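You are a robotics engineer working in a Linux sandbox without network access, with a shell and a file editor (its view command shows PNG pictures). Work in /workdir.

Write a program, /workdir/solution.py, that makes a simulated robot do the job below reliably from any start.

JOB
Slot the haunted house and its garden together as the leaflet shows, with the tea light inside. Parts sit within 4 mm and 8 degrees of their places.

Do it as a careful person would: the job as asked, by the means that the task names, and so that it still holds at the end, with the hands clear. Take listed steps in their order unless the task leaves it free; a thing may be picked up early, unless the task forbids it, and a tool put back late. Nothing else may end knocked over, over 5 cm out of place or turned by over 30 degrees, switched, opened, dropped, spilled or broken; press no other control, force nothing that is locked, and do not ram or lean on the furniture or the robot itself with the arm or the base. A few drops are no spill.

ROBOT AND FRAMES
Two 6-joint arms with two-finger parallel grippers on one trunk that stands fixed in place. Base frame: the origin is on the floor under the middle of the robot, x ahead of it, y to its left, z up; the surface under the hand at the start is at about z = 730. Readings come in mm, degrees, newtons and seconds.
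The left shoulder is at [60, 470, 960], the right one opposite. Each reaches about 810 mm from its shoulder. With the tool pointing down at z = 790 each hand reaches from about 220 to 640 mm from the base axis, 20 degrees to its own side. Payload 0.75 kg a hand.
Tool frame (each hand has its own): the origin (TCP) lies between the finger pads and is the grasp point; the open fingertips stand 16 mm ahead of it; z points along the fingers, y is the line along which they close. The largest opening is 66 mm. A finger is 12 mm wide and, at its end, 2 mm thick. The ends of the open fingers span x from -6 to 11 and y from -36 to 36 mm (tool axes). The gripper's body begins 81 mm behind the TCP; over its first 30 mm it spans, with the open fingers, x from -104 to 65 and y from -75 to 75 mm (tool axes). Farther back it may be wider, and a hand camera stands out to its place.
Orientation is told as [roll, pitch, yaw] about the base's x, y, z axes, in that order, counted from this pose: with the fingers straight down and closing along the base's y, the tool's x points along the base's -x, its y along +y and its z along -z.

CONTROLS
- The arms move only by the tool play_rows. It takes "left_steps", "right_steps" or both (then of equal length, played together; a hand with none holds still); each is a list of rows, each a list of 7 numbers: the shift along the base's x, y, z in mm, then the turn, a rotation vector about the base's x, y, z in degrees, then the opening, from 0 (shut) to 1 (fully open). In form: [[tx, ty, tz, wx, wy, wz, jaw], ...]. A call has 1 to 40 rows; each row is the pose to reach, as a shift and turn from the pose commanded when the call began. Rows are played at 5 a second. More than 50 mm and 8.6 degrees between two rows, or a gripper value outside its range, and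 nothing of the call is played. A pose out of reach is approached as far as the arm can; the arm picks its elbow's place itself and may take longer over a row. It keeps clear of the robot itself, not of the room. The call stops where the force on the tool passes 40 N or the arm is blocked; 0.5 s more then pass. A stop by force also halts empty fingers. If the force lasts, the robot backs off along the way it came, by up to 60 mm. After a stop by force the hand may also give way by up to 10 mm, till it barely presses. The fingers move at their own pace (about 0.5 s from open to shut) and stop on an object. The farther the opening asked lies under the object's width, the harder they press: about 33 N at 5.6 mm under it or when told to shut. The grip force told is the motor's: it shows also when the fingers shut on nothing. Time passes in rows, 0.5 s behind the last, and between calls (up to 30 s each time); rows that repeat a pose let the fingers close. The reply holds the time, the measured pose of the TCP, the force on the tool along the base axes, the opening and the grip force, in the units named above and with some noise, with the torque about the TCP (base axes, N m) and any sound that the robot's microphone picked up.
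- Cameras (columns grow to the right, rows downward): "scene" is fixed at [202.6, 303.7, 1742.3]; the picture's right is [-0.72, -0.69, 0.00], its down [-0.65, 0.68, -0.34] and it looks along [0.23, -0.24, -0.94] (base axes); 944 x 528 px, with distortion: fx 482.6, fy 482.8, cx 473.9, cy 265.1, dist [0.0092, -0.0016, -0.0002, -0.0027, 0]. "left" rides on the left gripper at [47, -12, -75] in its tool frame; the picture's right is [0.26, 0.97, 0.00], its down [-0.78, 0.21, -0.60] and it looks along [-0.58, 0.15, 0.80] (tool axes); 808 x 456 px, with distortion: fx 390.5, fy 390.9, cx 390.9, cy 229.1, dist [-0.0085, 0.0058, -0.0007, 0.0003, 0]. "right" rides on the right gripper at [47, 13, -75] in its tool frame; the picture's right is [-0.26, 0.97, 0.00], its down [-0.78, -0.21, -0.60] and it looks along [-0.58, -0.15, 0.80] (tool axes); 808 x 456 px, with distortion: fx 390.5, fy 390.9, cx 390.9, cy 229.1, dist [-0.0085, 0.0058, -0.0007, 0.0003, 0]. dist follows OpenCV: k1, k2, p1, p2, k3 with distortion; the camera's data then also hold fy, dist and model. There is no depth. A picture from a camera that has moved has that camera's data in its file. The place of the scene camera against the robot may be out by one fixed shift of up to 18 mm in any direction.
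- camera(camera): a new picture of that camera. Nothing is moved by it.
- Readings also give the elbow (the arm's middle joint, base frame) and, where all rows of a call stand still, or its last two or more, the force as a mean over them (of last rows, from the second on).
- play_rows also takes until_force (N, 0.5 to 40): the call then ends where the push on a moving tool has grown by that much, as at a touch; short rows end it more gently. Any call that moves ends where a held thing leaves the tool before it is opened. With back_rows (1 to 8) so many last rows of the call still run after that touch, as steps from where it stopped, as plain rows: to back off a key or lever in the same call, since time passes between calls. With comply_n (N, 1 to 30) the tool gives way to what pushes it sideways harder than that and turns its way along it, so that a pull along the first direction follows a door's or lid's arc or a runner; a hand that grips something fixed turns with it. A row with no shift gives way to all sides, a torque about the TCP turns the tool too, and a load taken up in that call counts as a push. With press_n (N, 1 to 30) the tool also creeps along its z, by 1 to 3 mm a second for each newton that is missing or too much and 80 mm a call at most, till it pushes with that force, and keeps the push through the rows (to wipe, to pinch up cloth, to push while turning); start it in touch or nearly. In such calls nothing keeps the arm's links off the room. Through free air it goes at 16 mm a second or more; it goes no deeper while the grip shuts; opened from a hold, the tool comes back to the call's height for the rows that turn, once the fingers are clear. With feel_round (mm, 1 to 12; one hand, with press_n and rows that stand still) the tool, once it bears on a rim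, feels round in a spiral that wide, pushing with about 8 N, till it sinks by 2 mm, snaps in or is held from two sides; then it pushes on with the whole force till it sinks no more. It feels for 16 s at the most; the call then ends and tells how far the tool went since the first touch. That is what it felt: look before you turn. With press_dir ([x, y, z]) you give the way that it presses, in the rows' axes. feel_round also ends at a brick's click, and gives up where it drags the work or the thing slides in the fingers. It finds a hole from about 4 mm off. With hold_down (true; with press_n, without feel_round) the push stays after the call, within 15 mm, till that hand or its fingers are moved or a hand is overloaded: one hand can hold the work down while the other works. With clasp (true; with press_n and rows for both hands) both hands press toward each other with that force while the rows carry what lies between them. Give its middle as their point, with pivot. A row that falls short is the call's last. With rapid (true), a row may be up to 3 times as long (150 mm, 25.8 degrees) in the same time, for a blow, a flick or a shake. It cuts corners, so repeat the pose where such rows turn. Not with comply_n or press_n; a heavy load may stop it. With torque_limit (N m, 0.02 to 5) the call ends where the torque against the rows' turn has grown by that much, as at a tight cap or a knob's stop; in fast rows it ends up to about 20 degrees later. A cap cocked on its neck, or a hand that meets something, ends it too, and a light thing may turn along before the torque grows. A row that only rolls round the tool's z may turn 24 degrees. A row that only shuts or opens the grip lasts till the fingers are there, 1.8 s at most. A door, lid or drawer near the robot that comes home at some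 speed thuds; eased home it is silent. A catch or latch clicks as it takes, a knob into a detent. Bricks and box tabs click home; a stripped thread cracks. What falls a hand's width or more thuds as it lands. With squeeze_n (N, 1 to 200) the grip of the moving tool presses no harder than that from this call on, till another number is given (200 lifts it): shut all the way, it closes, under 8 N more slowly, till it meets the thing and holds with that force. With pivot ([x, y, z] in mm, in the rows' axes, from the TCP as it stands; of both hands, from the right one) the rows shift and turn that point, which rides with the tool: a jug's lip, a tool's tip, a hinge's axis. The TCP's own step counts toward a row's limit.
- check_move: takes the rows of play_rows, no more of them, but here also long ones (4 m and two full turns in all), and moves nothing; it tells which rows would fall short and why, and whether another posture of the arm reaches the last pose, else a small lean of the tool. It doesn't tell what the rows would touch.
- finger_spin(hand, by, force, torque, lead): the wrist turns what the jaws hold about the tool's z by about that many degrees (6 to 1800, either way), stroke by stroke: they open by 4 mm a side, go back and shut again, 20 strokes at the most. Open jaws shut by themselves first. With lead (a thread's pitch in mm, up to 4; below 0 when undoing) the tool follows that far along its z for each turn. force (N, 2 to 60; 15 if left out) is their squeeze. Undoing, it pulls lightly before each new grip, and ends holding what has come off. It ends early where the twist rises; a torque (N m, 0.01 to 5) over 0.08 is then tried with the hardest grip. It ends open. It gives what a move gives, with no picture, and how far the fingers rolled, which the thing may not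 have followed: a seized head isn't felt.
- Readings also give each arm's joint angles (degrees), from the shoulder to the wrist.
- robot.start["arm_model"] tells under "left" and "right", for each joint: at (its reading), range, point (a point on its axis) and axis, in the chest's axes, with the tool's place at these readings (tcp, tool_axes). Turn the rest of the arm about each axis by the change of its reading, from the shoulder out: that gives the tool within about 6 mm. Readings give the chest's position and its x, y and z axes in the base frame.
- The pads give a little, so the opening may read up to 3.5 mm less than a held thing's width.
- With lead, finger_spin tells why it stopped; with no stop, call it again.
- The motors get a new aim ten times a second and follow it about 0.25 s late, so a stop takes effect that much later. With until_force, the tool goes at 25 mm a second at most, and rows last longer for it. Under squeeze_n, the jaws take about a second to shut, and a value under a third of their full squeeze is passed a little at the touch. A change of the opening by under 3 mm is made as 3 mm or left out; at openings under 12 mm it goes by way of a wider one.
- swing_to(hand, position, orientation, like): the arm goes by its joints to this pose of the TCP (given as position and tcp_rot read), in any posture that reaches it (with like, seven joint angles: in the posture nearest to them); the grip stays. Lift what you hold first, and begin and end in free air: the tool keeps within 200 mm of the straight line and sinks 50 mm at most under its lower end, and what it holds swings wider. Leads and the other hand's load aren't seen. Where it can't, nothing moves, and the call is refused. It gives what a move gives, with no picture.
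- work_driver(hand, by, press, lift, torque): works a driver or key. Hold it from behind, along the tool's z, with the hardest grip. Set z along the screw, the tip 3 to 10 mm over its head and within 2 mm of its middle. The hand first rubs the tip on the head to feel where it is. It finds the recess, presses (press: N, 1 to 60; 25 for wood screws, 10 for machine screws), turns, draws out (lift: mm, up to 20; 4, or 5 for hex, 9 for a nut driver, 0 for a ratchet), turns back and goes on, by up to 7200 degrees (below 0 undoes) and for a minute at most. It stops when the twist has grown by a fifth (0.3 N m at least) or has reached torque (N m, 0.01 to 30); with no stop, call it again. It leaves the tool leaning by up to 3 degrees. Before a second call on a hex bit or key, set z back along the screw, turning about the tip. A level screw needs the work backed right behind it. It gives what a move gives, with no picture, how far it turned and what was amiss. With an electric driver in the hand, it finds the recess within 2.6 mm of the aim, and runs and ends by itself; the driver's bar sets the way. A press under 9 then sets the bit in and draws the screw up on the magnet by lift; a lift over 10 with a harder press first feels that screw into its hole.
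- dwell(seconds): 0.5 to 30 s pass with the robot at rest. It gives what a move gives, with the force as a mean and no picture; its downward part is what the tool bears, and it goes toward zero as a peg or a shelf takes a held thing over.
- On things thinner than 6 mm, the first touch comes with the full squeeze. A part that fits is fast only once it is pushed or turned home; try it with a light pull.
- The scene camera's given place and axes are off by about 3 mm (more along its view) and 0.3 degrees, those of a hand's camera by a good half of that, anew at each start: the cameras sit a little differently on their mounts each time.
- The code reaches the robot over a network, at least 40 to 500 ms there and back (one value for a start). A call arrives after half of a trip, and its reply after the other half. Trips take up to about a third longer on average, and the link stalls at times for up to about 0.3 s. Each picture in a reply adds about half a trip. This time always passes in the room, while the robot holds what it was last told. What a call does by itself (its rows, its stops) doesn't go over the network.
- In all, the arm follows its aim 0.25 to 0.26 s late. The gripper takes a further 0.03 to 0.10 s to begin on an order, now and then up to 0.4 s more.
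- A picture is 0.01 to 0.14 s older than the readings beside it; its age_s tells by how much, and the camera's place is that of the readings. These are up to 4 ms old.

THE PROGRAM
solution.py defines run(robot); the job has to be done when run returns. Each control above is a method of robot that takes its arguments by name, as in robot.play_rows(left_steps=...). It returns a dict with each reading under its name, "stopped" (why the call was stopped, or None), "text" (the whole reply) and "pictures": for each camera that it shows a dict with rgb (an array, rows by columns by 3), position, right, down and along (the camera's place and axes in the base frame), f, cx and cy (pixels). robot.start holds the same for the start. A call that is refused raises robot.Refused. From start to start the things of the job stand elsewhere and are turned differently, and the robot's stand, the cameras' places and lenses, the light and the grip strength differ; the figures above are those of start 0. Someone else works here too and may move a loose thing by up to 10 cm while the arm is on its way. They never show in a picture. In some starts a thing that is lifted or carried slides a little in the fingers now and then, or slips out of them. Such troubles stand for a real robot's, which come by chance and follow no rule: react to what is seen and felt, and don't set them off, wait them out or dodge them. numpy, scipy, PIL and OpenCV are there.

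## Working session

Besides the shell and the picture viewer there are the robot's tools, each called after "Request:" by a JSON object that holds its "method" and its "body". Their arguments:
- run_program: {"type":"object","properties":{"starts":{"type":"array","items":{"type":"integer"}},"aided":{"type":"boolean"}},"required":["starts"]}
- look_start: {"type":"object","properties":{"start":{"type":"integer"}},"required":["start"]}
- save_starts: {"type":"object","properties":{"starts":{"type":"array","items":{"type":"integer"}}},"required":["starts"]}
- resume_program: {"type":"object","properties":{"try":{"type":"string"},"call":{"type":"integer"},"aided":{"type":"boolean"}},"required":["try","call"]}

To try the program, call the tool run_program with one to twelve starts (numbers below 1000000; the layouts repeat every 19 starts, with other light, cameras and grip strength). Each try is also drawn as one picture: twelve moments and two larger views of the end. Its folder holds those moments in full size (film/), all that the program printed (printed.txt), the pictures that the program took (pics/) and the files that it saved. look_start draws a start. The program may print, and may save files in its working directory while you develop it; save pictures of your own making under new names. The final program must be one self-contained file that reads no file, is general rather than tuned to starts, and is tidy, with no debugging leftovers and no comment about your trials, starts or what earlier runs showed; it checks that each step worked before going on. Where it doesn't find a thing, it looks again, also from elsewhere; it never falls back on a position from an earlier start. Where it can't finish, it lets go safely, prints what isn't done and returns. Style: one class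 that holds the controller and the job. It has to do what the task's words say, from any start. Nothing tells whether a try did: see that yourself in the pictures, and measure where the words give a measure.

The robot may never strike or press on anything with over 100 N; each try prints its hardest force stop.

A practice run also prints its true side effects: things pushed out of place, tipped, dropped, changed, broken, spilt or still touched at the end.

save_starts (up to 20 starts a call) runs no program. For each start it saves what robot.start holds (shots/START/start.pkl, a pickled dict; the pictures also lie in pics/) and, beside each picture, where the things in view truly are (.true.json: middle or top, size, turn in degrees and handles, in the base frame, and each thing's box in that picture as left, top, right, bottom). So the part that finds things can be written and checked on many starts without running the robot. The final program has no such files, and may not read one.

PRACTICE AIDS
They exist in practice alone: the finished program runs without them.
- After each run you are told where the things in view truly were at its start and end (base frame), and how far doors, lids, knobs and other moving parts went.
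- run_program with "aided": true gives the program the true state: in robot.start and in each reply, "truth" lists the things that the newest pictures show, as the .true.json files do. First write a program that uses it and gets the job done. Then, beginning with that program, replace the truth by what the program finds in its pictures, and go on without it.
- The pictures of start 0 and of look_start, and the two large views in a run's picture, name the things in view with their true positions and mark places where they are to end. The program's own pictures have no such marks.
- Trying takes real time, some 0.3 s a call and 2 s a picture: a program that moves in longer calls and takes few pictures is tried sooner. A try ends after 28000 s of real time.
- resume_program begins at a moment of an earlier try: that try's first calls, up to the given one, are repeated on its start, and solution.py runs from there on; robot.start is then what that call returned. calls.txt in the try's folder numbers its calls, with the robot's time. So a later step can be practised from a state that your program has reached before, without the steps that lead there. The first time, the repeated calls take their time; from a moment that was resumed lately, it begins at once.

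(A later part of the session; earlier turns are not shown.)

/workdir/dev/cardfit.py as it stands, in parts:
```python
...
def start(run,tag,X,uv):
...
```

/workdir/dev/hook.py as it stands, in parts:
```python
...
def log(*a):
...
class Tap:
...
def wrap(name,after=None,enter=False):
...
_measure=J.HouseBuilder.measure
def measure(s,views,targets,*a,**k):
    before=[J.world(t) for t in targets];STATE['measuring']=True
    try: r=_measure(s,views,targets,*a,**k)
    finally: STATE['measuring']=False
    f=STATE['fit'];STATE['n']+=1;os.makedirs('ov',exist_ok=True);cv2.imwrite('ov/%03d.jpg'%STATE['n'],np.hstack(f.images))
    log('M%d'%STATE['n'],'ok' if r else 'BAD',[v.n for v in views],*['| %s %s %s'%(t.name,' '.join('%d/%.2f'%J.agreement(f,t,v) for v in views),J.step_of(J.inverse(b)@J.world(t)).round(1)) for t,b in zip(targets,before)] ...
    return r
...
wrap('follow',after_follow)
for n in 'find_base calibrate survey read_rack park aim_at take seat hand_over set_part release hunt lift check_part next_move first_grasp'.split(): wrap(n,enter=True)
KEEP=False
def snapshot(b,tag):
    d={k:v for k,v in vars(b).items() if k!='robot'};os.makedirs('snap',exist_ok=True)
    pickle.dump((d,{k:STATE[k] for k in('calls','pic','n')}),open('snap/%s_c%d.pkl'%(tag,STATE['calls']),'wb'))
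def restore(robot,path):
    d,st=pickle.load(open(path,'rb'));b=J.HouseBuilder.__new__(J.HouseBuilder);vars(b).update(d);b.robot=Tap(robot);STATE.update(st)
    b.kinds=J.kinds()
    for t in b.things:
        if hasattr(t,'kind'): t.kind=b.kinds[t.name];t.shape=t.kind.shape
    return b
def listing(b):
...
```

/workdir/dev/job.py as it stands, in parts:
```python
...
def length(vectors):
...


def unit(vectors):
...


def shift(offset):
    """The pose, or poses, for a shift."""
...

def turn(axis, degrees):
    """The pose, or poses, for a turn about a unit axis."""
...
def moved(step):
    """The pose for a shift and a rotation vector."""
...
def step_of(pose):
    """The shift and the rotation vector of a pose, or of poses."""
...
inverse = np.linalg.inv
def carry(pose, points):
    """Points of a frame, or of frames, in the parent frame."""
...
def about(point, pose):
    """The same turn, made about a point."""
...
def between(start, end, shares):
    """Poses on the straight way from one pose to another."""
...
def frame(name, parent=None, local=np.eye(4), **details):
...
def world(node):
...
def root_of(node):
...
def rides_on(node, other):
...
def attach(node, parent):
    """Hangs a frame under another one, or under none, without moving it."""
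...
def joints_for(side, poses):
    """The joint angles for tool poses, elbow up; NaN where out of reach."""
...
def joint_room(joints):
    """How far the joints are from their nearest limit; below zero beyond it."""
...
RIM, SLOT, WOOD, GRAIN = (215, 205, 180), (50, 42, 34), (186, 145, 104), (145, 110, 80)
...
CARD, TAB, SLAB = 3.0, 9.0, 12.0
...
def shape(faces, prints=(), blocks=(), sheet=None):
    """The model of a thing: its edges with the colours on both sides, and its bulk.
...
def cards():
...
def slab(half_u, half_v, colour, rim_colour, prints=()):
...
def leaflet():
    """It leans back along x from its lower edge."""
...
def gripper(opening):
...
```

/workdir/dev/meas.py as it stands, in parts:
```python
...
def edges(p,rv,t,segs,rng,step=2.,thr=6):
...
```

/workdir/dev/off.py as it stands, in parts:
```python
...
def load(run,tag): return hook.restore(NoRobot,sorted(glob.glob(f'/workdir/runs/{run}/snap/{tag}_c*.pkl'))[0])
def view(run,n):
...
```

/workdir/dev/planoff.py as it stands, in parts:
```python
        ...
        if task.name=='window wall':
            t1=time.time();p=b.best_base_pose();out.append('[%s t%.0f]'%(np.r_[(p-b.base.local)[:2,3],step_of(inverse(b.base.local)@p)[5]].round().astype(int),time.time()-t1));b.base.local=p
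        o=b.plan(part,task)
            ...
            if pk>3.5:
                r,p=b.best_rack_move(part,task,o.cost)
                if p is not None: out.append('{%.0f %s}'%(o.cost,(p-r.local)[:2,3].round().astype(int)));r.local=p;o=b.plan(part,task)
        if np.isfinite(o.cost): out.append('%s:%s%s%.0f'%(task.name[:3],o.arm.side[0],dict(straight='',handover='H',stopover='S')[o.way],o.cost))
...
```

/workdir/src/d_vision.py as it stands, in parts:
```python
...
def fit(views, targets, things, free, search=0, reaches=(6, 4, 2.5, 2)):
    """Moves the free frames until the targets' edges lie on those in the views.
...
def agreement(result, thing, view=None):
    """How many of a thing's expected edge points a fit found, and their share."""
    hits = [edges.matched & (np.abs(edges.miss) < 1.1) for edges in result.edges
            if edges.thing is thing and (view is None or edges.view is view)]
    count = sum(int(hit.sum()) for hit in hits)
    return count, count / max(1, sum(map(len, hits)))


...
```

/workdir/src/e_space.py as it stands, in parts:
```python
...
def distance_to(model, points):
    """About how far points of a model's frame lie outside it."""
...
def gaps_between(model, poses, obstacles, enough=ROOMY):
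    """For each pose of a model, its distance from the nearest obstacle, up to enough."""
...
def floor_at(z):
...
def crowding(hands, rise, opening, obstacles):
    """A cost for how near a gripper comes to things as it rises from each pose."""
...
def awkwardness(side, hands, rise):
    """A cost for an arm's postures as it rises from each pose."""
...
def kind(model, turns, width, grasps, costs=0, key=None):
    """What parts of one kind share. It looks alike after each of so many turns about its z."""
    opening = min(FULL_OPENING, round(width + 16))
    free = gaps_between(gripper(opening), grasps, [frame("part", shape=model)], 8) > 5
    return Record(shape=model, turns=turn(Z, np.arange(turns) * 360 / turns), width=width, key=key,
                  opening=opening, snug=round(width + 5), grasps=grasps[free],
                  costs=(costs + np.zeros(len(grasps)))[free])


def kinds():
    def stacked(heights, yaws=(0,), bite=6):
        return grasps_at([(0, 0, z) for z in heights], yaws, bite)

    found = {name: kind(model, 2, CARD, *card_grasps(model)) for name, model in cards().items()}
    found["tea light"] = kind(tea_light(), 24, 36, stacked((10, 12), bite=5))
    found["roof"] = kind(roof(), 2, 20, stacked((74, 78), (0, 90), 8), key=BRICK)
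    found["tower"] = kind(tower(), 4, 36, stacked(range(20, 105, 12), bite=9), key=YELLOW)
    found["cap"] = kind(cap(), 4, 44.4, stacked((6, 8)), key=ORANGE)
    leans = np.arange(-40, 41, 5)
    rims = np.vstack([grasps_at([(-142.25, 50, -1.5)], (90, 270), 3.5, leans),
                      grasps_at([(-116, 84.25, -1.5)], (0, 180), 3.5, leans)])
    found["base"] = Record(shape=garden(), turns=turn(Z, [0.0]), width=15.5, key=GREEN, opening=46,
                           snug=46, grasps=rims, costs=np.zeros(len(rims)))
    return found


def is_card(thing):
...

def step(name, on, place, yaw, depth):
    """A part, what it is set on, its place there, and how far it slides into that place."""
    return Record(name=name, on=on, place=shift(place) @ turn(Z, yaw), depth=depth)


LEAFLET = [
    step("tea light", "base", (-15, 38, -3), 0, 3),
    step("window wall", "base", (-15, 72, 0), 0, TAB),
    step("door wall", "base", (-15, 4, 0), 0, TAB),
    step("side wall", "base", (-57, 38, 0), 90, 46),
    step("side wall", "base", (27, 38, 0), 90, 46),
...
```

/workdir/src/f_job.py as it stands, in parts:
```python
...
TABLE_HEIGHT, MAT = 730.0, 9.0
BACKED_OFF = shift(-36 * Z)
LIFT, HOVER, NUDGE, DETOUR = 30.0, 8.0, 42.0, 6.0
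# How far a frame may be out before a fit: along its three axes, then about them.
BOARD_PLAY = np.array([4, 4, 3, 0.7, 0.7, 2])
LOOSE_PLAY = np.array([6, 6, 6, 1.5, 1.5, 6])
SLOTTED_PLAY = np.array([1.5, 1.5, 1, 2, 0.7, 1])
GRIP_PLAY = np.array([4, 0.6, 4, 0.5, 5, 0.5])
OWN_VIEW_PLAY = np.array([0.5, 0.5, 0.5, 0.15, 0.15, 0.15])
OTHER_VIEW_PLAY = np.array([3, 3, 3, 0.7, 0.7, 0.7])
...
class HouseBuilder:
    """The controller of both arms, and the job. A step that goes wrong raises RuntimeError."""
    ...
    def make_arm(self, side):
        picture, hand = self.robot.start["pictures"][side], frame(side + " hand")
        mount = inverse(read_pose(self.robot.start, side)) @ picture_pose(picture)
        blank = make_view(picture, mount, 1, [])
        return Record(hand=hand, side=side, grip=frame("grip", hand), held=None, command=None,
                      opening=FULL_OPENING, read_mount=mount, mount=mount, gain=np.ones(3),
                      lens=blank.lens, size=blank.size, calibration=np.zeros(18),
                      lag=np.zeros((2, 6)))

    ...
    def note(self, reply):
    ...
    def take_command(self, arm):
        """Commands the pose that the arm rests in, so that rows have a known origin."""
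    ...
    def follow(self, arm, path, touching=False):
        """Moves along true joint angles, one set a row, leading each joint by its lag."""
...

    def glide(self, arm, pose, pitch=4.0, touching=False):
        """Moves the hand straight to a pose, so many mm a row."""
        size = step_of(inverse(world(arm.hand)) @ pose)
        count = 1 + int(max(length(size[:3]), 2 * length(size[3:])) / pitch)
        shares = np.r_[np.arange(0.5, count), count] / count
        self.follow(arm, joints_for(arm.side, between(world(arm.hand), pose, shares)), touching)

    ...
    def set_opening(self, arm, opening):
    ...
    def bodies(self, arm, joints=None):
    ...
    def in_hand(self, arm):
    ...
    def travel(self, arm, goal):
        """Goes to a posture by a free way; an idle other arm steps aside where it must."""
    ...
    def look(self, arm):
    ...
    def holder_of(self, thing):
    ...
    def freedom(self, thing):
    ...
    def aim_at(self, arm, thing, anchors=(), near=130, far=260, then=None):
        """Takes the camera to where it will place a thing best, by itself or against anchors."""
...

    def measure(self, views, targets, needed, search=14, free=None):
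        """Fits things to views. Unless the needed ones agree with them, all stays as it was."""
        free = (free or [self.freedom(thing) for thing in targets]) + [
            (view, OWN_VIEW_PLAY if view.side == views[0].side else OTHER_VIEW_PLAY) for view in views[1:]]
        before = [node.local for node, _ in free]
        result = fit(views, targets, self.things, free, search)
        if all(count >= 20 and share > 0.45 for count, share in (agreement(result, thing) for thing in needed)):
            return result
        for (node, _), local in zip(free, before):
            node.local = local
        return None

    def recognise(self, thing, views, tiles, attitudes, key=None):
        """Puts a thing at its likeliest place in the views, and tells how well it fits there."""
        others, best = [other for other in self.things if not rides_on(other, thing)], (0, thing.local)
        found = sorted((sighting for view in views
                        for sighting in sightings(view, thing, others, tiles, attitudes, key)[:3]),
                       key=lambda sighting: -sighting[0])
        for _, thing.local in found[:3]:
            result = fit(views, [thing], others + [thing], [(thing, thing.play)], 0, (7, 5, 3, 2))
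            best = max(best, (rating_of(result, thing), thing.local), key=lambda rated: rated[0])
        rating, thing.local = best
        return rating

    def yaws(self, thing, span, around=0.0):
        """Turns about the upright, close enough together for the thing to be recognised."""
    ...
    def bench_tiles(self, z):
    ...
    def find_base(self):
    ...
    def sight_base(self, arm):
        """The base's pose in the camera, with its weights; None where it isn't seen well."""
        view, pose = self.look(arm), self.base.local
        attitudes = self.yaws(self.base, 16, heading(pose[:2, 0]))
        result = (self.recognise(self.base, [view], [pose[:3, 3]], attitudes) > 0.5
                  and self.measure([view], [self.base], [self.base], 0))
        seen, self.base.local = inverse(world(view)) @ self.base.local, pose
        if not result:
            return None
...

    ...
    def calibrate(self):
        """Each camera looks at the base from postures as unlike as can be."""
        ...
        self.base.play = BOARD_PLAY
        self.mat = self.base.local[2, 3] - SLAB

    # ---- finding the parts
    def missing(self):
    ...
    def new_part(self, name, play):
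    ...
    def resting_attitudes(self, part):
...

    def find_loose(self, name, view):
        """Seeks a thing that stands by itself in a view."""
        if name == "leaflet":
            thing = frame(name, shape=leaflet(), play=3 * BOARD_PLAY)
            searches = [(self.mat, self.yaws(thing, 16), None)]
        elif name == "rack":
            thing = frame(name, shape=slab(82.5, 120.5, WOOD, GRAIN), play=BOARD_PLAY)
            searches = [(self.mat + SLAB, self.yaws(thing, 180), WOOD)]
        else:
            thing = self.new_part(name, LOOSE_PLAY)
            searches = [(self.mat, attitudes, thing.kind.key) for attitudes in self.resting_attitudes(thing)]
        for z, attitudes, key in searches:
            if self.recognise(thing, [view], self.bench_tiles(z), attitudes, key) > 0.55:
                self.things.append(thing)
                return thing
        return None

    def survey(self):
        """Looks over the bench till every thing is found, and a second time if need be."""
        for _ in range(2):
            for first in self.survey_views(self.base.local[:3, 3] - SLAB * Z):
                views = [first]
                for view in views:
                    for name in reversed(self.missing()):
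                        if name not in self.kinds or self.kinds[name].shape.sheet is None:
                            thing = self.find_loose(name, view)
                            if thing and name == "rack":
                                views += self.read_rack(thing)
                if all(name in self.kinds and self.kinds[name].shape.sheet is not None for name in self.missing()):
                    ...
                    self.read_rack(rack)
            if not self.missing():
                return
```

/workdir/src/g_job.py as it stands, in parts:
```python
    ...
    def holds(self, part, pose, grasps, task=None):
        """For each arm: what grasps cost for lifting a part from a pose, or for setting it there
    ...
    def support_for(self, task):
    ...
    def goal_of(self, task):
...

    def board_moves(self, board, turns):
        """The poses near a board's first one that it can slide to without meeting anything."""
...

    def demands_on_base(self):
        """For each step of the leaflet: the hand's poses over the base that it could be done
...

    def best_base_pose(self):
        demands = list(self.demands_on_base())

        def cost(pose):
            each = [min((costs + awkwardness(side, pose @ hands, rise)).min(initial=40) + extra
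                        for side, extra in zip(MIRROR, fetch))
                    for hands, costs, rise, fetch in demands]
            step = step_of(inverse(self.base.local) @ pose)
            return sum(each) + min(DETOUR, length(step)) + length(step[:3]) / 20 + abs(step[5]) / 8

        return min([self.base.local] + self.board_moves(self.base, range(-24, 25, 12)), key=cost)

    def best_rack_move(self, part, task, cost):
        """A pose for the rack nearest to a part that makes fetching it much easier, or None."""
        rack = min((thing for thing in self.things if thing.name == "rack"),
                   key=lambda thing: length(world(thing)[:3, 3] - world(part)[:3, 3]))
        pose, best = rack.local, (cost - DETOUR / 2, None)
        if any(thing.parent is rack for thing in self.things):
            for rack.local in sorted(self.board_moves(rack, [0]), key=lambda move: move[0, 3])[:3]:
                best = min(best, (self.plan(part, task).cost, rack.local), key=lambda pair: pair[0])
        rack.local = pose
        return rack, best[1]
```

```bash
cd /workdir && python3 - <<'E'
s=open('src/g_job.py').read()
a=s.index("    def board_moves");b=s.index("    def demands_on_base")
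s=s[:a]+'''    def loose_parts(self):
        return [thing for thing in self.things
                if thing.parent is None and thing.name not in ("base", "rack", "leaflet")]

    def board_moves(self, board, turns):
        """The poses near a board's first one that it can slide to, each with its cost."""
        spots = [0 * Z] + [reach * turn(Z, yaw)[:3, 0] for reach in (NUDGE / 2, NUDGE)
                           for yaw in range(0, 360, 30)]
        poses = shift(np.array(spots))[:, None] @ board.home @ turn(Z, np.array(turns, float))
        others = [thing for thing in self.things
                  if thing.name in ("base", "rack", "leaflet") and thing is not board]
        least = min(3, gaps_between(board.shape, board.local[None], others)[0] - 1)
        for pose in poses.reshape(-1, 4, 4):
            way, size = between(board.local, pose, (0.3, 0.6, 1)), step_of(inverse(board.local) @ pose)
            if gaps_between(board.shape, way, others).min() > least:
                pushes = gaps_between(board.shape, way, self.loose_parts()).min() < 2
                yield pose, DETOUR * (1 + pushes) + length(size[:3]) / 20 + abs(size[5]) / 8

'''+s[b:]
a=s.index("    def best_base_pose")
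s=s[:a]+'''    def best_base_pose(self):
        """Where the base lets the arms reach all its slots best; None if that is where it lies."""
        demands = list(self.demands_on_base())

        def cost(move):
            pose, effort = move
            return effort + sum(
                min((costs + awkwardness(side, pose @ hands, rise)).min(initial=40) + extra
                    for side, extra in zip(MIRROR, fetch)) for hands, costs, rise, fetch in demands)

        pose, effort = min([(self.base.local, 0), *self.board_moves(self.base, range(-24, 25, 12))], key=cost)
        return pose if effort else None

    def best_rack_pose(self, rack, part, task, cost):
        """A pose for a rack that makes a part in it or behind it easier to fetch, or None."""
        def promise(move):
            rack.local, effort = move
            if part.parent is not rack:
                return effort - length(world(part)[:3, 3] - rack.local[:3, 3]) / 4
            picks = (world(part) @ part.kind.turns[:, None] @ part.kind.grasps[::5]).reshape(-1, 4, 4)
            picks = picks[picks[:, 2, 2] < -0.6]
            return effort + 2 * min(awkwardness(side, picks, LIFT).min(initial=99) for side in MIRROR)

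        pose, best = rack.local, None
        for rack.local, effort in sorted(list(self.board_moves(rack, (-15, 0, 15))), key=promise)[:3]:
            total = self.plan(part, task).cost + effort / 2
            if total < cost:
                best, cost = rack.local, total
        rack.local = pose
        return best

'''
open('src/g_job.py','w').write(s)
s=open('src/e_space.py').read()
s=s.replace("stacked((10, 12), bite=5)","stacked((12, 14), bite=5), np.repeat((0, 0.7), 72)")
open('src/e_space.py','w').write(s)
s=open('dev/planoff.py').read()
s=s.replace("p=b.best_base_pose();","p=b.best_base_pose();p=b.base.local if p is None else p;")
s=s.replace("r,p=b.best_rack_move(part,task,o.cost)","r=min((t for t in b.things if t.name=='rack'),key=lambda t:length(world(t)[:3,3]-world(part)[:3,3]));p=b.best_rack_pose(r,part,task,o.cost)")
s=s.replace("(p-r.local)[:2,3].round()","np.r_[(p-r.local)[:2,3],step_of(inverse(r.local)@p)[5]].round()")
open('dev/planoff.py','w').write(s)

s=open('src/f_job.py').read()
a=s.index("    def measure(");b=s.index("    def recognise(")
s=s[:a]+'''    def measure(self, views, needed, around=(), search=16, free=None):
        """Fits things, with all on the same boards, to views; the first view sets the frame.
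        Unless the pictures agree with the fit, all stays as it was."""
        roots = [root_of(thing) for thing in (*needed, *around)]
        targets = sorted((thing for thing in self.things if any(rides_on(thing, root) for root in roots)),
                         key=lambda thing: id(root_of(thing)))
        free = (free or [self.freedom(thing) for thing in targets]) + [
            (view, OWN_VIEW_PLAY if view.side == views[0].side else OTHER_VIEW_PLAY) for view in views[1:]]
        before = [node.local for node, _ in free]
        result = fit(views, targets, self.things, free, search)
        good = all(count >= 20 and share > 0.45
                   for count, share in (agreement(result, thing) for thing in (*needed, None)))
        for (node, _), local in zip(free, before):
            if not good or not any(rides_on(thing, node) for thing in (*needed, *around)):
                node.local = local
        return result if good else None

'''+s[b:]
s=s.replace("self.measure([view], [self.base], [self.base], 0)","self.measure([view], [self.base], search=0)")
s=s.replace('''    def glide(self, arm, pose, pitch=4.0, touching=False):''','''    def trace(self, arm, poses, touching=False):
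        self.follow(arm, joints_for(arm.side, np.asarray(poses)), touching)

    def glide(self, arm, pose, pitch=4.0, touching=False):''')
s=s.replace("self.follow(arm, joints_for(arm.side, between(world(arm.hand), pose, shares)), touching)","self.trace(arm, between(world(arm.hand), pose, shares), touching)")
s=s.replace('''        self.mat = self.base.local[2, 3] - SLAB
''','''        self.mat, self.base.home = self.base.local[2, 3] - SLAB, self.base.local
''')
a=s.index("    def find_loose");b=s.index("    def survey(self)")
s=s[:a]+'''    def find_loose(self, name, view):
        """Seeks a thing that stands by itself in a view."""
        tiles = self.bench_tiles(self.mat - MAT / 2)
        if name == "leaflet":
            thing = frame(name, shape=leaflet(), play=3 * BOARD_PLAY)
            tiles, searches = tiles[tiles[:, 0] > self.base.local[0, 3] + 100], [(self.yaws(thing, 16), None)]
        elif name == "rack":
            thing = frame(name, shape=slab(82.5, 120.5, WOOD, GRAIN), play=BOARD_PLAY)
            tiles, searches = self.bench_tiles(self.mat + SLAB), [(self.yaws(thing, 180), WOOD)]
        else:
            thing = self.new_part(name, LOOSE_PLAY)
            searches = [(attitudes, thing.kind.key) for attitudes in self.resting_attitudes(thing)]
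        for attitudes, key in searches:
            if self.recognise(thing, [view], tiles, attitudes, key) > 0.5 and self.stands_free(thing):
                thing.home = thing.local
                self.things.append(thing)
                return thing
        return None

    def stands_free(self, thing):
        """Whether a thing lies clear of the boards, rather than in one of them."""
        boards = [other for other in self.things if other.name in ("base", "rack")]
        low = carry(thing.local, thing.shape.cloud)
        low = low[low[:, 2] < low[:, 2].min() + 2] * (1, 1, 0) + (self.mat + SLAB / 2) * Z
        return all((distance_to(board.shape, carry(inverse(board.local), low)) < -4).mean() < 0.3
                   for board in boards)

'''+s[b:]
s=s.replace('''            if not self.missing():
                return
''','''            if not self.missing():
                self.floor = floor_at(self.mat)
                return
        raise RuntimeError("nowhere to be seen: " + ", ".join(self.missing()))

''')
s=s.replace('''grip=frame("grip", hand)''','''grip=frame("grip", hand, PADS)''')
s=s.replace("BACKED_OFF = shift(-36 * Z)","BACKED_OFF, PADS = shift(-36 * Z), shift((2.5, 0, 8))")
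s=s.replace("LIFT, HOVER, NUDGE, DETOUR = 30.0, 8.0,","LIFT, HOVER, NUDGE, DETOUR = 30.0, 13.0,")
s=s.replace("GRIP_PLAY = np.array([4, 0.6, 4, 0.5, 5, 0.5])","GRIP_PLAY = np.array([4, 1, 4, 0.7, 5, 0.7])")
open('src/f_job.py','w').write(s)
s=open('src/d_vision.py').read()
s=s.replace('''"""How many of a thing's expected edge points a fit found, and their share."""''','''"""How many of the expected edge points of a thing, or of all, a fit found, and their share."""''')
s=s.replace("if edges.thing is thing and (view is None","if (thing is None or edges.thing is thing) and (view is None")
open('src/d_vision.py','w').write(s)
s=open('dev/hook.py').read()
s=s.replace("""def measure(s,views,targets,*a,**k):
    before=[J.world(t) for t in targets];""","""def measure(s,views,needed,around=(),*a,**k):
    targets=list({id(t):t for x in (*needed,*around) for t in(x,J.root_of(x)) if hasattr(t,'shape')}.values())
    before=[J.world(t) for t in targets];""").replace("r=_measure(s,views,targets,*a,**k)","r=_measure(s,views,needed,around,*a,**k)")
s=s.replace("[v.n for v in views],*['| %s","[v.n for v in views],'%d/%.2f'%J.agreement(f,None),*['| %s")
s=s.replace("'find_base calibrate survey read_rack park aim_at take seat hand_over set_part release hunt lift check_part next_move first_grasp'","'find_base calibrate survey read_rack park aim_at take seat hand_over set_part let_go hunt lift inspect grip drag recover put_down'")
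s=s.replace("KEEP=False\n","""def after_plan(s,r,part,task):
    log('PLAN',part.name,r.arm.side,r.way,'%.1f'%r.cost,'' if not hasattr(r,'grasp') else 'tcp %s lean %.0f'%(r.grasp[:3,3].round(),np.degrees(np.arctan2(-r.grasp[0,2],-r.grasp[2,2]))))
wrap('plan',after_plan)
wrap('offset_from',lambda s,r,*a,**k: log('OFF',a[0].name,r.round(2)))
wrap('watch',lambda s,r,arm,*a,**k: log('grip',arm.side,J.step_of(J.inverse(J.PADS)@arm.grip.local).round(2)))
KEEP=False
""")
s=s.replace("b.kinds=J.kinds()","b.kinds=J.kinds();STATE['clock']=getattr(robot,'start',None) and robot.start.get('clock',0) or 0")
s=s.replace("d={k:v for k,v in vars(b).items() if k!='robot'};os.makedirs('snap',exist_ok=True)\n    pickle.dump((d,{k:STATE[k] for k in('calls','pic','n')}),open('snap/%s_c%d.pkl'%(tag,STATE['calls']),'wb'))",
"""d={k:v for k,v in vars(b).items() if k not in('robot','kinds')};os.makedirs('snap',exist_ok=True)
    kept=[(t,t.kind,t.shape) for t in b.things if hasattr(t,'kind')]
    for t,_,_ in kept: t.kind=t.shape=None
    pickle.dump((d,{k:STATE[k] for k in('calls','pic','n')}),open('snap/%s_c%d.pkl'%(tag,STATE['calls']),'wb'))
    for t,t.kind,t.shape in kept: pass""")
open('dev/hook.py','w').write(s)
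E
cat > src/h_job.py <<'E'
    # ---- keeping track of things

    def inspect(self, thing):
        """Looks at a thing closely, from another side if need be, and seeks it if it is gone."""
        arm = self.arms[int(world(thing)[1, 3] < 0)]
        for _ in range(2):
            self.aim_at(arm, thing, (), 1.2 * thing.shape.radius + 110, 1.2 * thing.shape.radius + 210)
            if self.measure([self.look(arm)], [thing]):
                return
        self.hunt(thing)

    def hunt(self, thing):
        raise RuntimeError(f"the {thing.name} is nowhere to be seen")

    def watch(self, arm, support):
        """Places a held part against its support, with both cameras."""
        for _ in range(3):
            if self.measure([self.look(arm), self.look(arm.other)], [arm.held, support]):
                return
            self.aim_at(arm.other, arm.held, [support])
        raise RuntimeError(f"the {arm.held.name} isn't seen over the {support.name}")

    def offset_from(self, part, goal):
        """A part's shift and turn from a goal, in whichever of its like turns is nearest."""
        offsets = step_of(inverse(goal @ part.kind.turns) @ world(part))
        return offsets[length(offsets[:, 3:]).argmin()]

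    def sits_in_place(self, part, task):
        offset = self.offset_from(part, self.goal_of(task))
        middle = carry(moved(offset), part.shape.middle) - part.shape.middle
        spin = offset[3:5] if part.name == "tea light" else offset[3:]
        return max(length(middle), length(offset[:3])) < 3.6 and offset[2] < 2 and length(spin) < 6

    # ---- taking hold, and letting go

    def way_out(self, arm, hand, obstacles):
        """A pose near a given one that has more room, and a free straight way from it."""
        ways = unit([Z, Z - hand[:3, 2] * 1.01, -hand[:3, 2]])
        poses = shift(ways[:, None] * np.arange(6, 43, 6)[:, None]) @ hand
        joints = joints_for(arm.side, poses)
        gaps = gaps_between(gripper(round(arm.width)), poses.reshape(-1, 4, 4), obstacles, 14)
        gaps = np.where(joint_room(joints) > -4, gaps.reshape(3, -1), -99)
        worth = gaps + 3 * np.minimum(8, np.minimum.accumulate(gaps, axis=1)) - 0.1 * np.arange(7)
        return poses.reshape(-1, 4, 4)[worth.argmax()]

    def grip(self, arm, part, hold):
        """Closes the fingers on a part, with the hand at a pose in the part's frame."""
        giver = self.holder_of(part)
        self.set_opening(arm, part.kind.opening)
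        obstacles = self.obstacles(None) + (self.bodies(giver) if giver else [])
        stand_off = inverse(world(part)) @ self.way_out(arm, world(part) @ hold, obstacles)
        self.travel(arm, joints_for(arm.side, world(part) @ stand_off))
        free = [(part, GIVEN_PLAY)] if giver else None
        if not self.measure([self.look(arm)], [], [part], 24, free) and not giver:
            raise RuntimeError(f"the {part.name} isn't where it was")
        self.trace(arm, between(world(part) @ stand_off, world(part) @ hold,
                                (0, 0, 0.1, 0.25, 0.4, 0.55, 0.7, 0.8, 0.9, 0.96, 1)))
        self.set_opening(arm, 0)
        if not max(0.8, part.kind.width - 6) < arm.width < part.kind.opening - 4:
            self.let_go(arm, part.kind.opening)
            raise RuntimeError(f"the {arm.side} hand missed the {part.name}")

    def carry_off(self, arm, part, grasp):
        arm.held, arm.grip.local = part, PADS
        part.parent, part.local = arm.grip, inverse(grasp @ PADS)

    def let_go(self, arm, opening):
        """Eases off, opens the fingers and draws them clear."""
        self.glide(arm, world(arm.hand), touching=True)
        arm.held = None
        self.set_opening(arm, opening)
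        obstacles = self.obstacles(None) + self.bodies(arm.other)
        self.glide(arm, self.way_out(arm, world(arm.hand), obstacles), 3)

    def take(self, arm, part, twist, grasp):
        """Grips a part and lifts it; a card is rocked as it rises, lest its rack come along."""
        board = part.parent
        self.grip(arm, part, twist @ grasp)
        self.carry_off(arm, part, grasp)
        hand, foot = world(arm.hand), world(part)[:3, 3]
        rises = np.r_[0, 0, 0, 0, np.linspace(0.5, 13, 14), 17, 22, 27, LIFT]
        rocks = np.sin(np.arange(len(rises)) * np.pi / 2) * (rises < 11) * 0.6 * is_card(part)
        self.trace(arm, shift(rises[:, None] * Z) @ about(foot, turn(Z, rocks)) @ hand, True)
        if board and not self.measure([self.look(arm)], [], [board]):
            raise RuntimeError(f"the {board.name} doesn't lie as it did")

    def drag(self, board, goal):
        """Slides the base by its rim, or a rack by one of its cards."""
        handles = [board] if board is self.base else [t for t in self.things if t.parent is board]
        motion, options = goal @ inverse(board.local), []
        for handle in handles:
            kind = handle.kind
            for arm, hold in zip(self.arms, self.holds(handle, world(handle), kind.grasps).values()):
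                hands = world(handle) @ hold.twists @ kind.grasps
                costs = (hold.costs + kind.costs + awkwardness(arm.side, motion @ hands, LIFT)
                         + (hands[:, 2, 3] - self.mat) / 20 + length(hands[:, :2, 3] - board.local[:2, 3]) / 50)
                best = costs.argmin()
                options.append((costs[best], arm, handle, hold.twists[best] @ kind.grasps[best]))
        cost, arm, handle, hold = min(options, key=lambda option: option[0])
        if not np.isfinite(cost):
            raise RuntimeError(f"no hand can slide the {board.name}")
        self.inspect(handle)
        self.grip(arm, handle, hold)
        way = between(board.local, goal, np.linspace(0, 1, 26))
        way[:, :3, 3] = np.linspace(board.local[:3, 3], (*goal[:2, 3], board.local[2, 3]), 26)
        self.trace(arm, way @ inverse(board.local) @ world(arm.hand), True)
        board.local = goal
        self.let_go(arm, handle.kind.opening)
        for thing in [board] + self.loose_parts():
            if gaps_between(board.shape, goal[None], [thing])[0] < 3:
                self.inspect(thing)

    def hand_over(self, giver, posture, take):
        taker, part = giver.other, giver.held
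        self.travel(giver, posture)
        self.aim_at(taker, part, then=joints_for(taker.side, world(part) @ take @ BACKED_OFF))
        if not self.measure([self.look(taker)], [part], search=24, free=[(part, LOOSE_PLAY)]):
            raise RuntimeError(f"the {part.name} isn't seen in the {giver.side} hand")
        self.grip(taker, part, take)
        self.carry_off(taker, part, take)
        self.let_go(giver, part.kind.opening)

    # ---- setting a part

    def lower(self, arm, goal, rises, tilts, sway):
        """Takes a held part through heights over a goal, swaying it to find its slot."""
        part, beat = arm.held, np.arange(len(rises)) * np.pi / 3.5
        sway = sway * np.minimum(1, np.arange(len(rises))[::-1] / 4)
        along = 0.3 if is_card(part) else 1
        offsets = np.c_[along * sway * np.sin(beat * 0.77), sway * np.sin(beat), rises]
        toe = (np.sign(tilts[0]) * part.kind.foot, 0, -TAB)
        poses = (goal @ shift(offsets) @ about(toe, turn(Z, 0.5 * sway * np.sin(beat * 0.6)) @ turn(Y, tilts)))
        self.trace(arm, poses @ inverse(self.in_hand(arm)), True)

    def seat(self, arm, task):
        """Brings a held part over its place and works it home, while the other hand watches."""
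        part, support = arm.held, self.support_for(task)
        hold = self.holds(part, self.goal_of(task), inverse(self.in_hand(arm))[None], task)[arm.side]
        seat, entry = task.place @ hold.twists[0], task.depth
        hover = world(support) @ shift((entry + HOVER) * Z) @ seat
        self.travel(arm, joints_for(arm.side, hover @ inverse(self.in_hand(arm))))
        self.aim_at(arm.other, part, [support])
        tilt = np.degrees(2.5 / (2 * part.kind.foot)) * (part.kind.foot > 20) if part.kind.foot else 0
        tilt *= np.sign(inverse(self.in_hand(arm))[0, 3])
        tries = 0
        for _ in range(12):
            self.watch(arm, support)
            goal = world(support) @ seat
            offset = self.offset_from(part, goal)
            low, high = offset[2] + np.array([-1, 1]) * abs(np.radians(offset[4])) * part.kind.foot
            if high < 1.2 and length(offset[:2]) < 2.5:
                return
            if low > entry + 4 or low > entry - 1.3 and length(offset[:2]) > 1.5:
                rises = np.r_[np.linspace(max(low, entry + 2), entry + 3, 5), entry + 2.2, entry + 1.5]
                self.lower(arm, goal, rises, np.full(7, tilt), 0)
            elif low > entry - 1.3:
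                rises = np.linspace(entry + 1, entry - 3.5, 30 if tries else 8)
                self.lower(arm, goal, rises, np.full(len(rises), tilt), np.linspace(0.6, 1.2, len(rises)) * min(tries, 2))
                tries += 1
            else:
                rises = np.linspace(low, -1.5, int(12 + low / 3))
                self.lower(arm, goal, rises, tilt * np.clip((rises - 1) / (entry - 4), 0, 1), 0.3 * tries)
                tries += 1
        raise RuntimeError(f"the {part.name} doesn't go home")

    def release(self, arm, support):
        part = arm.held
        attach(part, support)
        part.play = SLOTTED_PLAY if support else LOOSE_PLAY
        openings = (part.kind.opening, (part.kind.opening + part.kind.snug) // 2)
        roomy = [opening for opening in openings
                 if crowding(world(arm.hand)[None], LIFT, opening, self.obstacles(part))[0] < 1.5]
        self.let_go(arm, max(roomy + [part.kind.snug]))
        if not self.measure([self.look(arm.other)], [part]):
            self.inspect(part)

    def advance(self, part, task):
        """Does the next thing that brings a part nearer to its place."""
        if self.holder_of(part):
            plan = self.plan(part, task)
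            if not np.isfinite(plan.cost):
                raise RuntimeError(f"no grasp takes the {part.name} to its place")
        else:
            self.inspect(part)
            plan = self.plan(part, task)
            rack = min((thing for thing in self.things if thing.name == "rack"),
                       key=lambda thing: length(world(thing)[:3, 3] - world(part)[:3, 3]))
            fetch = min(hold.costs.min() for hold in self.holds(part, world(part), part.kind.grasps).values())
            if fetch > 4.5 and any(thing.parent is rack for thing in self.things):
                pose = self.best_rack_pose(rack, part, task, plan.cost)
                if pose is not None:
                    return self.drag(rack, pose)
            if not np.isfinite(plan.cost):
                raise RuntimeError(f"no grasp takes the {part.name} to its place")
            self.take(plan.arm, part, plan.twist, plan.grasp)
        if plan.way == "handover":
            self.hand_over(plan.arm, plan.posture, plan.take)
        else:
            self.seat(plan.arm, task if plan.way == "straight" else plan.task)
            self.release(plan.arm, self.support_for(task) if plan.way == "straight" else None)

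    def set_part(self, task):
        done = self.set_parts.values()
        part = max((thing for thing in self.things
                    if thing.name == task.name and not any(thing is other for other in done)),
                   key=lambda thing: abs(world(thing)[1, 3]))
        for _ in range(6):
            self.advance(part, task)
            if not self.holder_of(part) and self.sits_in_place(part, task):
                self.set_parts[id(task)] = part
                return
        raise RuntimeError(f"the {part.name} isn't in its place")
E
python3 - <<'E'
s=open('/workdir/src/f_job.py').read()
s=s.replace("OWN_VIEW_PLAY =","GIVEN_PLAY = np.array([2, 2, 2, 0.5, 0.5, 0.5])\nOWN_VIEW_PLAY =",1)
open('/workdir/src/f_job.py','w').write(s)
s=open('/workdir/src/e_space.py').read()
s=s.replace('''    return Record(shape=model, turns=turn(Z, np.arange(turns) * 360 / turns), width=width, key=key,
                  opening=opening, snug=round(width + 5), grasps=grasps[free],''','''    foot = np.abs(model.cloud[model.cloud[:, 2] < 1 - TAB, 0]).max(initial=0) * (width == CARD)
    return Record(shape=model, turns=turn(Z, np.arange(turns) * 360 / turns), width=width, key=key,
                  opening=opening, snug=round(width + 5), foot=foot, grasps=grasps[free],''')
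open('/workdir/src/e_space.py','w').write(s)
s=open('/workdir/src/h_job.py').read()
s=s.replace("self.set_parts[id(task)] = part","self.set_parts[task.number] = part")
open('/workdir/src/h_job.py','w').write(s)
s=open('/workdir/src/e_space.py').read()
s=s.replace('''def step(name, on, place, yaw, depth):''','''def step(name, on, place, yaw, depth, numbers=itertools.count()):''').replace("return Record(name=name, on=on, place=shift(place) @ turn(Z, yaw), depth=depth)","return Record(name=name, on=on, place=shift(place) @ turn(Z, yaw), depth=depth,\n                  number=next(numbers))")
open('/workdir/src/e_space.py','w').write(s)
E
cat > solution.py <<'E'
import sys; sys.path.insert(0,'/workdir/dev')
import drive
def run(robot): drive.run(robot)
E
cat > dev/drive.py <<'E'
import hook,job as J,time,json,traceback
def run(robot):
    C=json.load(open('/workdir/dev/conf.json'));hook.KEEP=C.get('keep',False)
    if C.get('resume'):
        b=hook.restore(robot,'/workdir/runs/'+C['resume']);b.note(robot.start) if 'left_position' in robot.start else None
    else:
        b=J.HouseBuilder(hook.Tap(robot))
        for a in b.arms: b.take_command(a)
        b.find_base();b.calibrate();hook.snapshot(b,'cal');hook.log('cpu',time.process_time())
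        b.survey();hook.listing(b);hook.log('cpu',time.process_time())
    try:
        for task in J.LEAFLET[:C.get('upto',99)]:
            if task.number in b.set_parts: continue
            hook.snapshot(b,'t%02d'%task.number)
            if task.number==1:
                pose=b.best_base_pose()
                if pose is not None: b.drag(b.base,pose)
            b.set_part(task);hook.log('DONE',task.name,'cpu %.0f'%time.process_time())
    except RuntimeError as e: print('FAIL',task.number,task.name,e);hook.log(traceback.format_exc())
    hook.snapshot(b,'end')
    print(len(b.set_parts),'set',hook.STATE['clock'],'cpu',time.process_time())
E
echo '{"keep":true,"upto":17}' > dev/conf.json
python3 dev/build.py; (python3 dev/planoff.py 11 > /tmp/a.txt 2>&1 & python3 dev/planoff.py 16 > /tmp/b.txt 2>&1; wait; cat /tmp/a.txt /tmp/b.txt)
```

```text
     0 c0  PLAN tea light right straight 5.6 tcp [-2.  0. 25.] lean -25
     0 c0  PLAN window wall left handover 21.0 tcp [ 10.   0. 109.] lean 45
     0 c0  PLAN window wall left handover 12.7 tcp [10.  0. 97.] lean 45
     0 c0  PLAN window wall left handover 11.5 tcp [-25.   0.  75.] lean -45
     0 c0  PLAN window wall left handover 11.5 tcp [-25.   0.  75.] lean -45
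     0 c0  PLAN window wall left handover 12.7 tcp [10.  0. 97.] lean 45
     0 c0  PLAN door wall left straight 18.1 tcp [42.  0. 76.] lean 55
     0 c0  PLAN door wall left straight 10.5 tcp [-39.   0.  80.] lean -55
     0 c0  PLAN door wall left straight 10.8 tcp [42.  0. 76.] lean 55
     0 c0  PLAN door wall left straight 10.5 tcp [-39.   0.  80.] lean -55
     0 c0  PLAN door wall left straight 10.8 tcp [42.  0. 76.] lean 55
     0 c0  PLAN side wall left handover 16.7 tcp [47.  0. 40.] lean 45
     0 c0  PLAN side wall left handover 14.8 tcp [47.  0. 44.] lean 45
     0 c0  PLAN roof left stopover 9.3 tcp [ 0.  2. 82.] lean -0
     0 c0  PLAN bat right straight 1.4 tcp [-1.  0. 31.] lean -20
     0 c0  PLAN tower right straight 3.0 tcp [  6.   0. 108.] lean 40
     0 c0  PLAN cap right straight 3.9 tcp [ 8.  0. 14.] lean 40
     0 c0  PLAN black tree right straight 7.3 tcp [ 3.  0. 94.] lean 30
     0 c0  PLAN brown tree right straight 9.2 tcp [26.  0. 84.] lean 5
     0 c0  PLAN brown tree right straight 2.7 tcp [28.  0. 79.] lean 15
     0 c0  PLAN brown tree right straight 3.0 tcp [28.  0. 79.] lean 15
     0 c0  PLAN brown tree right straight 2.0 tcp [28.  0. 79.] lean 15
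     0 c0  PLAN brown tree right straight 2.7 tcp [28.  0. 79.] lean 15
     0 c0  PLAN gravestone right straight 0.8 tcp [ 8.  0. 38.] lean 10
     0 c0  PLAN gravestone right straight 0.2 tcp [ 3.  0. 35.] lean 5
     0 c0  PLAN pumpkin right straight 5.9 tcp [ 6.  0. 35.] lean -5
     0 c0  PLAN ghost right straight 3.7 tcp [ 7.  0. 53.] lean 25
     0 c0  PLAN fence left straight 1.7 tcp [ 7.  0. 29.] lean 25
     0 c0  PLAN fence left handover 11.4 tcp [-7.  0. 31.] lean -30
11 tea:r6 [[-36 -21   0] t10] {21 [21 36 15]} win:lH13 {18 [-42   0   0]} doo:l11 sid:lH17 sid:lH15 roo:lS9 bat:r1 tow:r3 cap:r4 bla:r7 {9 [-42   0   0]} bro:r3 gra:r1 gra:r0 pum:r6 gho:r4 fen:l2 fen:lH11 t49
     0 c0  PLAN tea light left straight 6.6 tcp [-2.  0. 25.] lean -25
     0 c0  PLAN window wall left straight 1.7 tcp [  6.   0. 100.] lean 20
     0 c0  PLAN door wall left straight 1.4 tcp [  5.   0. 101.] lean 15
     0 c0  PLAN side wall left straight 2.3 tcp [ 2.  0. 64.] lean -5
     0 c0  PLAN side wall left straight 5.2 tcp [17.  0. 64.] lean -20
     0 c0  PLAN roof left straight 0.2 tcp [ 0.  4. 85.] lean 0
     0 c0  PLAN bat right straight 2.8 tcp [10.  0. 26.] lean 45
     0 c0  PLAN tower right handover 9.0 tcp [ 7.  0. 47.] lean 50
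     0 c0  PLAN cap left straight inf tcp [ 2.  0. 16.] lean -0
     0 c0  PLAN cap right stopover 20.1 tcp [-2.  0. 18.] lean -25
     0 c0  PLAN cap right stopover 16.9 tcp [-3.  0. 18.] lean -30
     0 c0  PLAN cap left straight inf tcp [ 2.  0. 16.] lean -0
     0 c0  PLAN cap right stopover 16.9 tcp [-3.  0. 18.] lean -30
     0 c0  PLAN black tree right straight 1.6 tcp [16.  0. 72.] lean 20
     0 c0  PLAN brown tree right straight 2.0 tcp [28.  0. 79.] lean 15
     0 c0  PLAN gravestone right straight 1.1 tcp [ 5.  0. 38.] lean 15
     0 c0  PLAN gravestone right straight 0.2 tcp [ 3.  0. 35.] lean 5
     0 c0  PLAN pumpkin right handover 14.9 tcp [18.  0. 25.] lean 20
     0 c0  PLAN ghost right handover 11.8 tcp [-16.   0.  32.] lean -55
     0 c0  PLAN fence left straight 0.4 tcp [ 2.  0. 27.] lean -0
     0 c0  PLAN fence left straight 1.1 tcp [ 6.  0. 29.] lean 20
16 tea:l7 [[-42   0   0] t9] win:l2 doo:l1 sid:l2 sid:l5 roo:l0 bat:r3 tow:rH9 {inf [-42   0   0]} cap:rS17 bla:r2 bro:r2 gra:r1 gra:r0 pum:rH15 gho:rH12 fen:l0 fen:l1 t54
```

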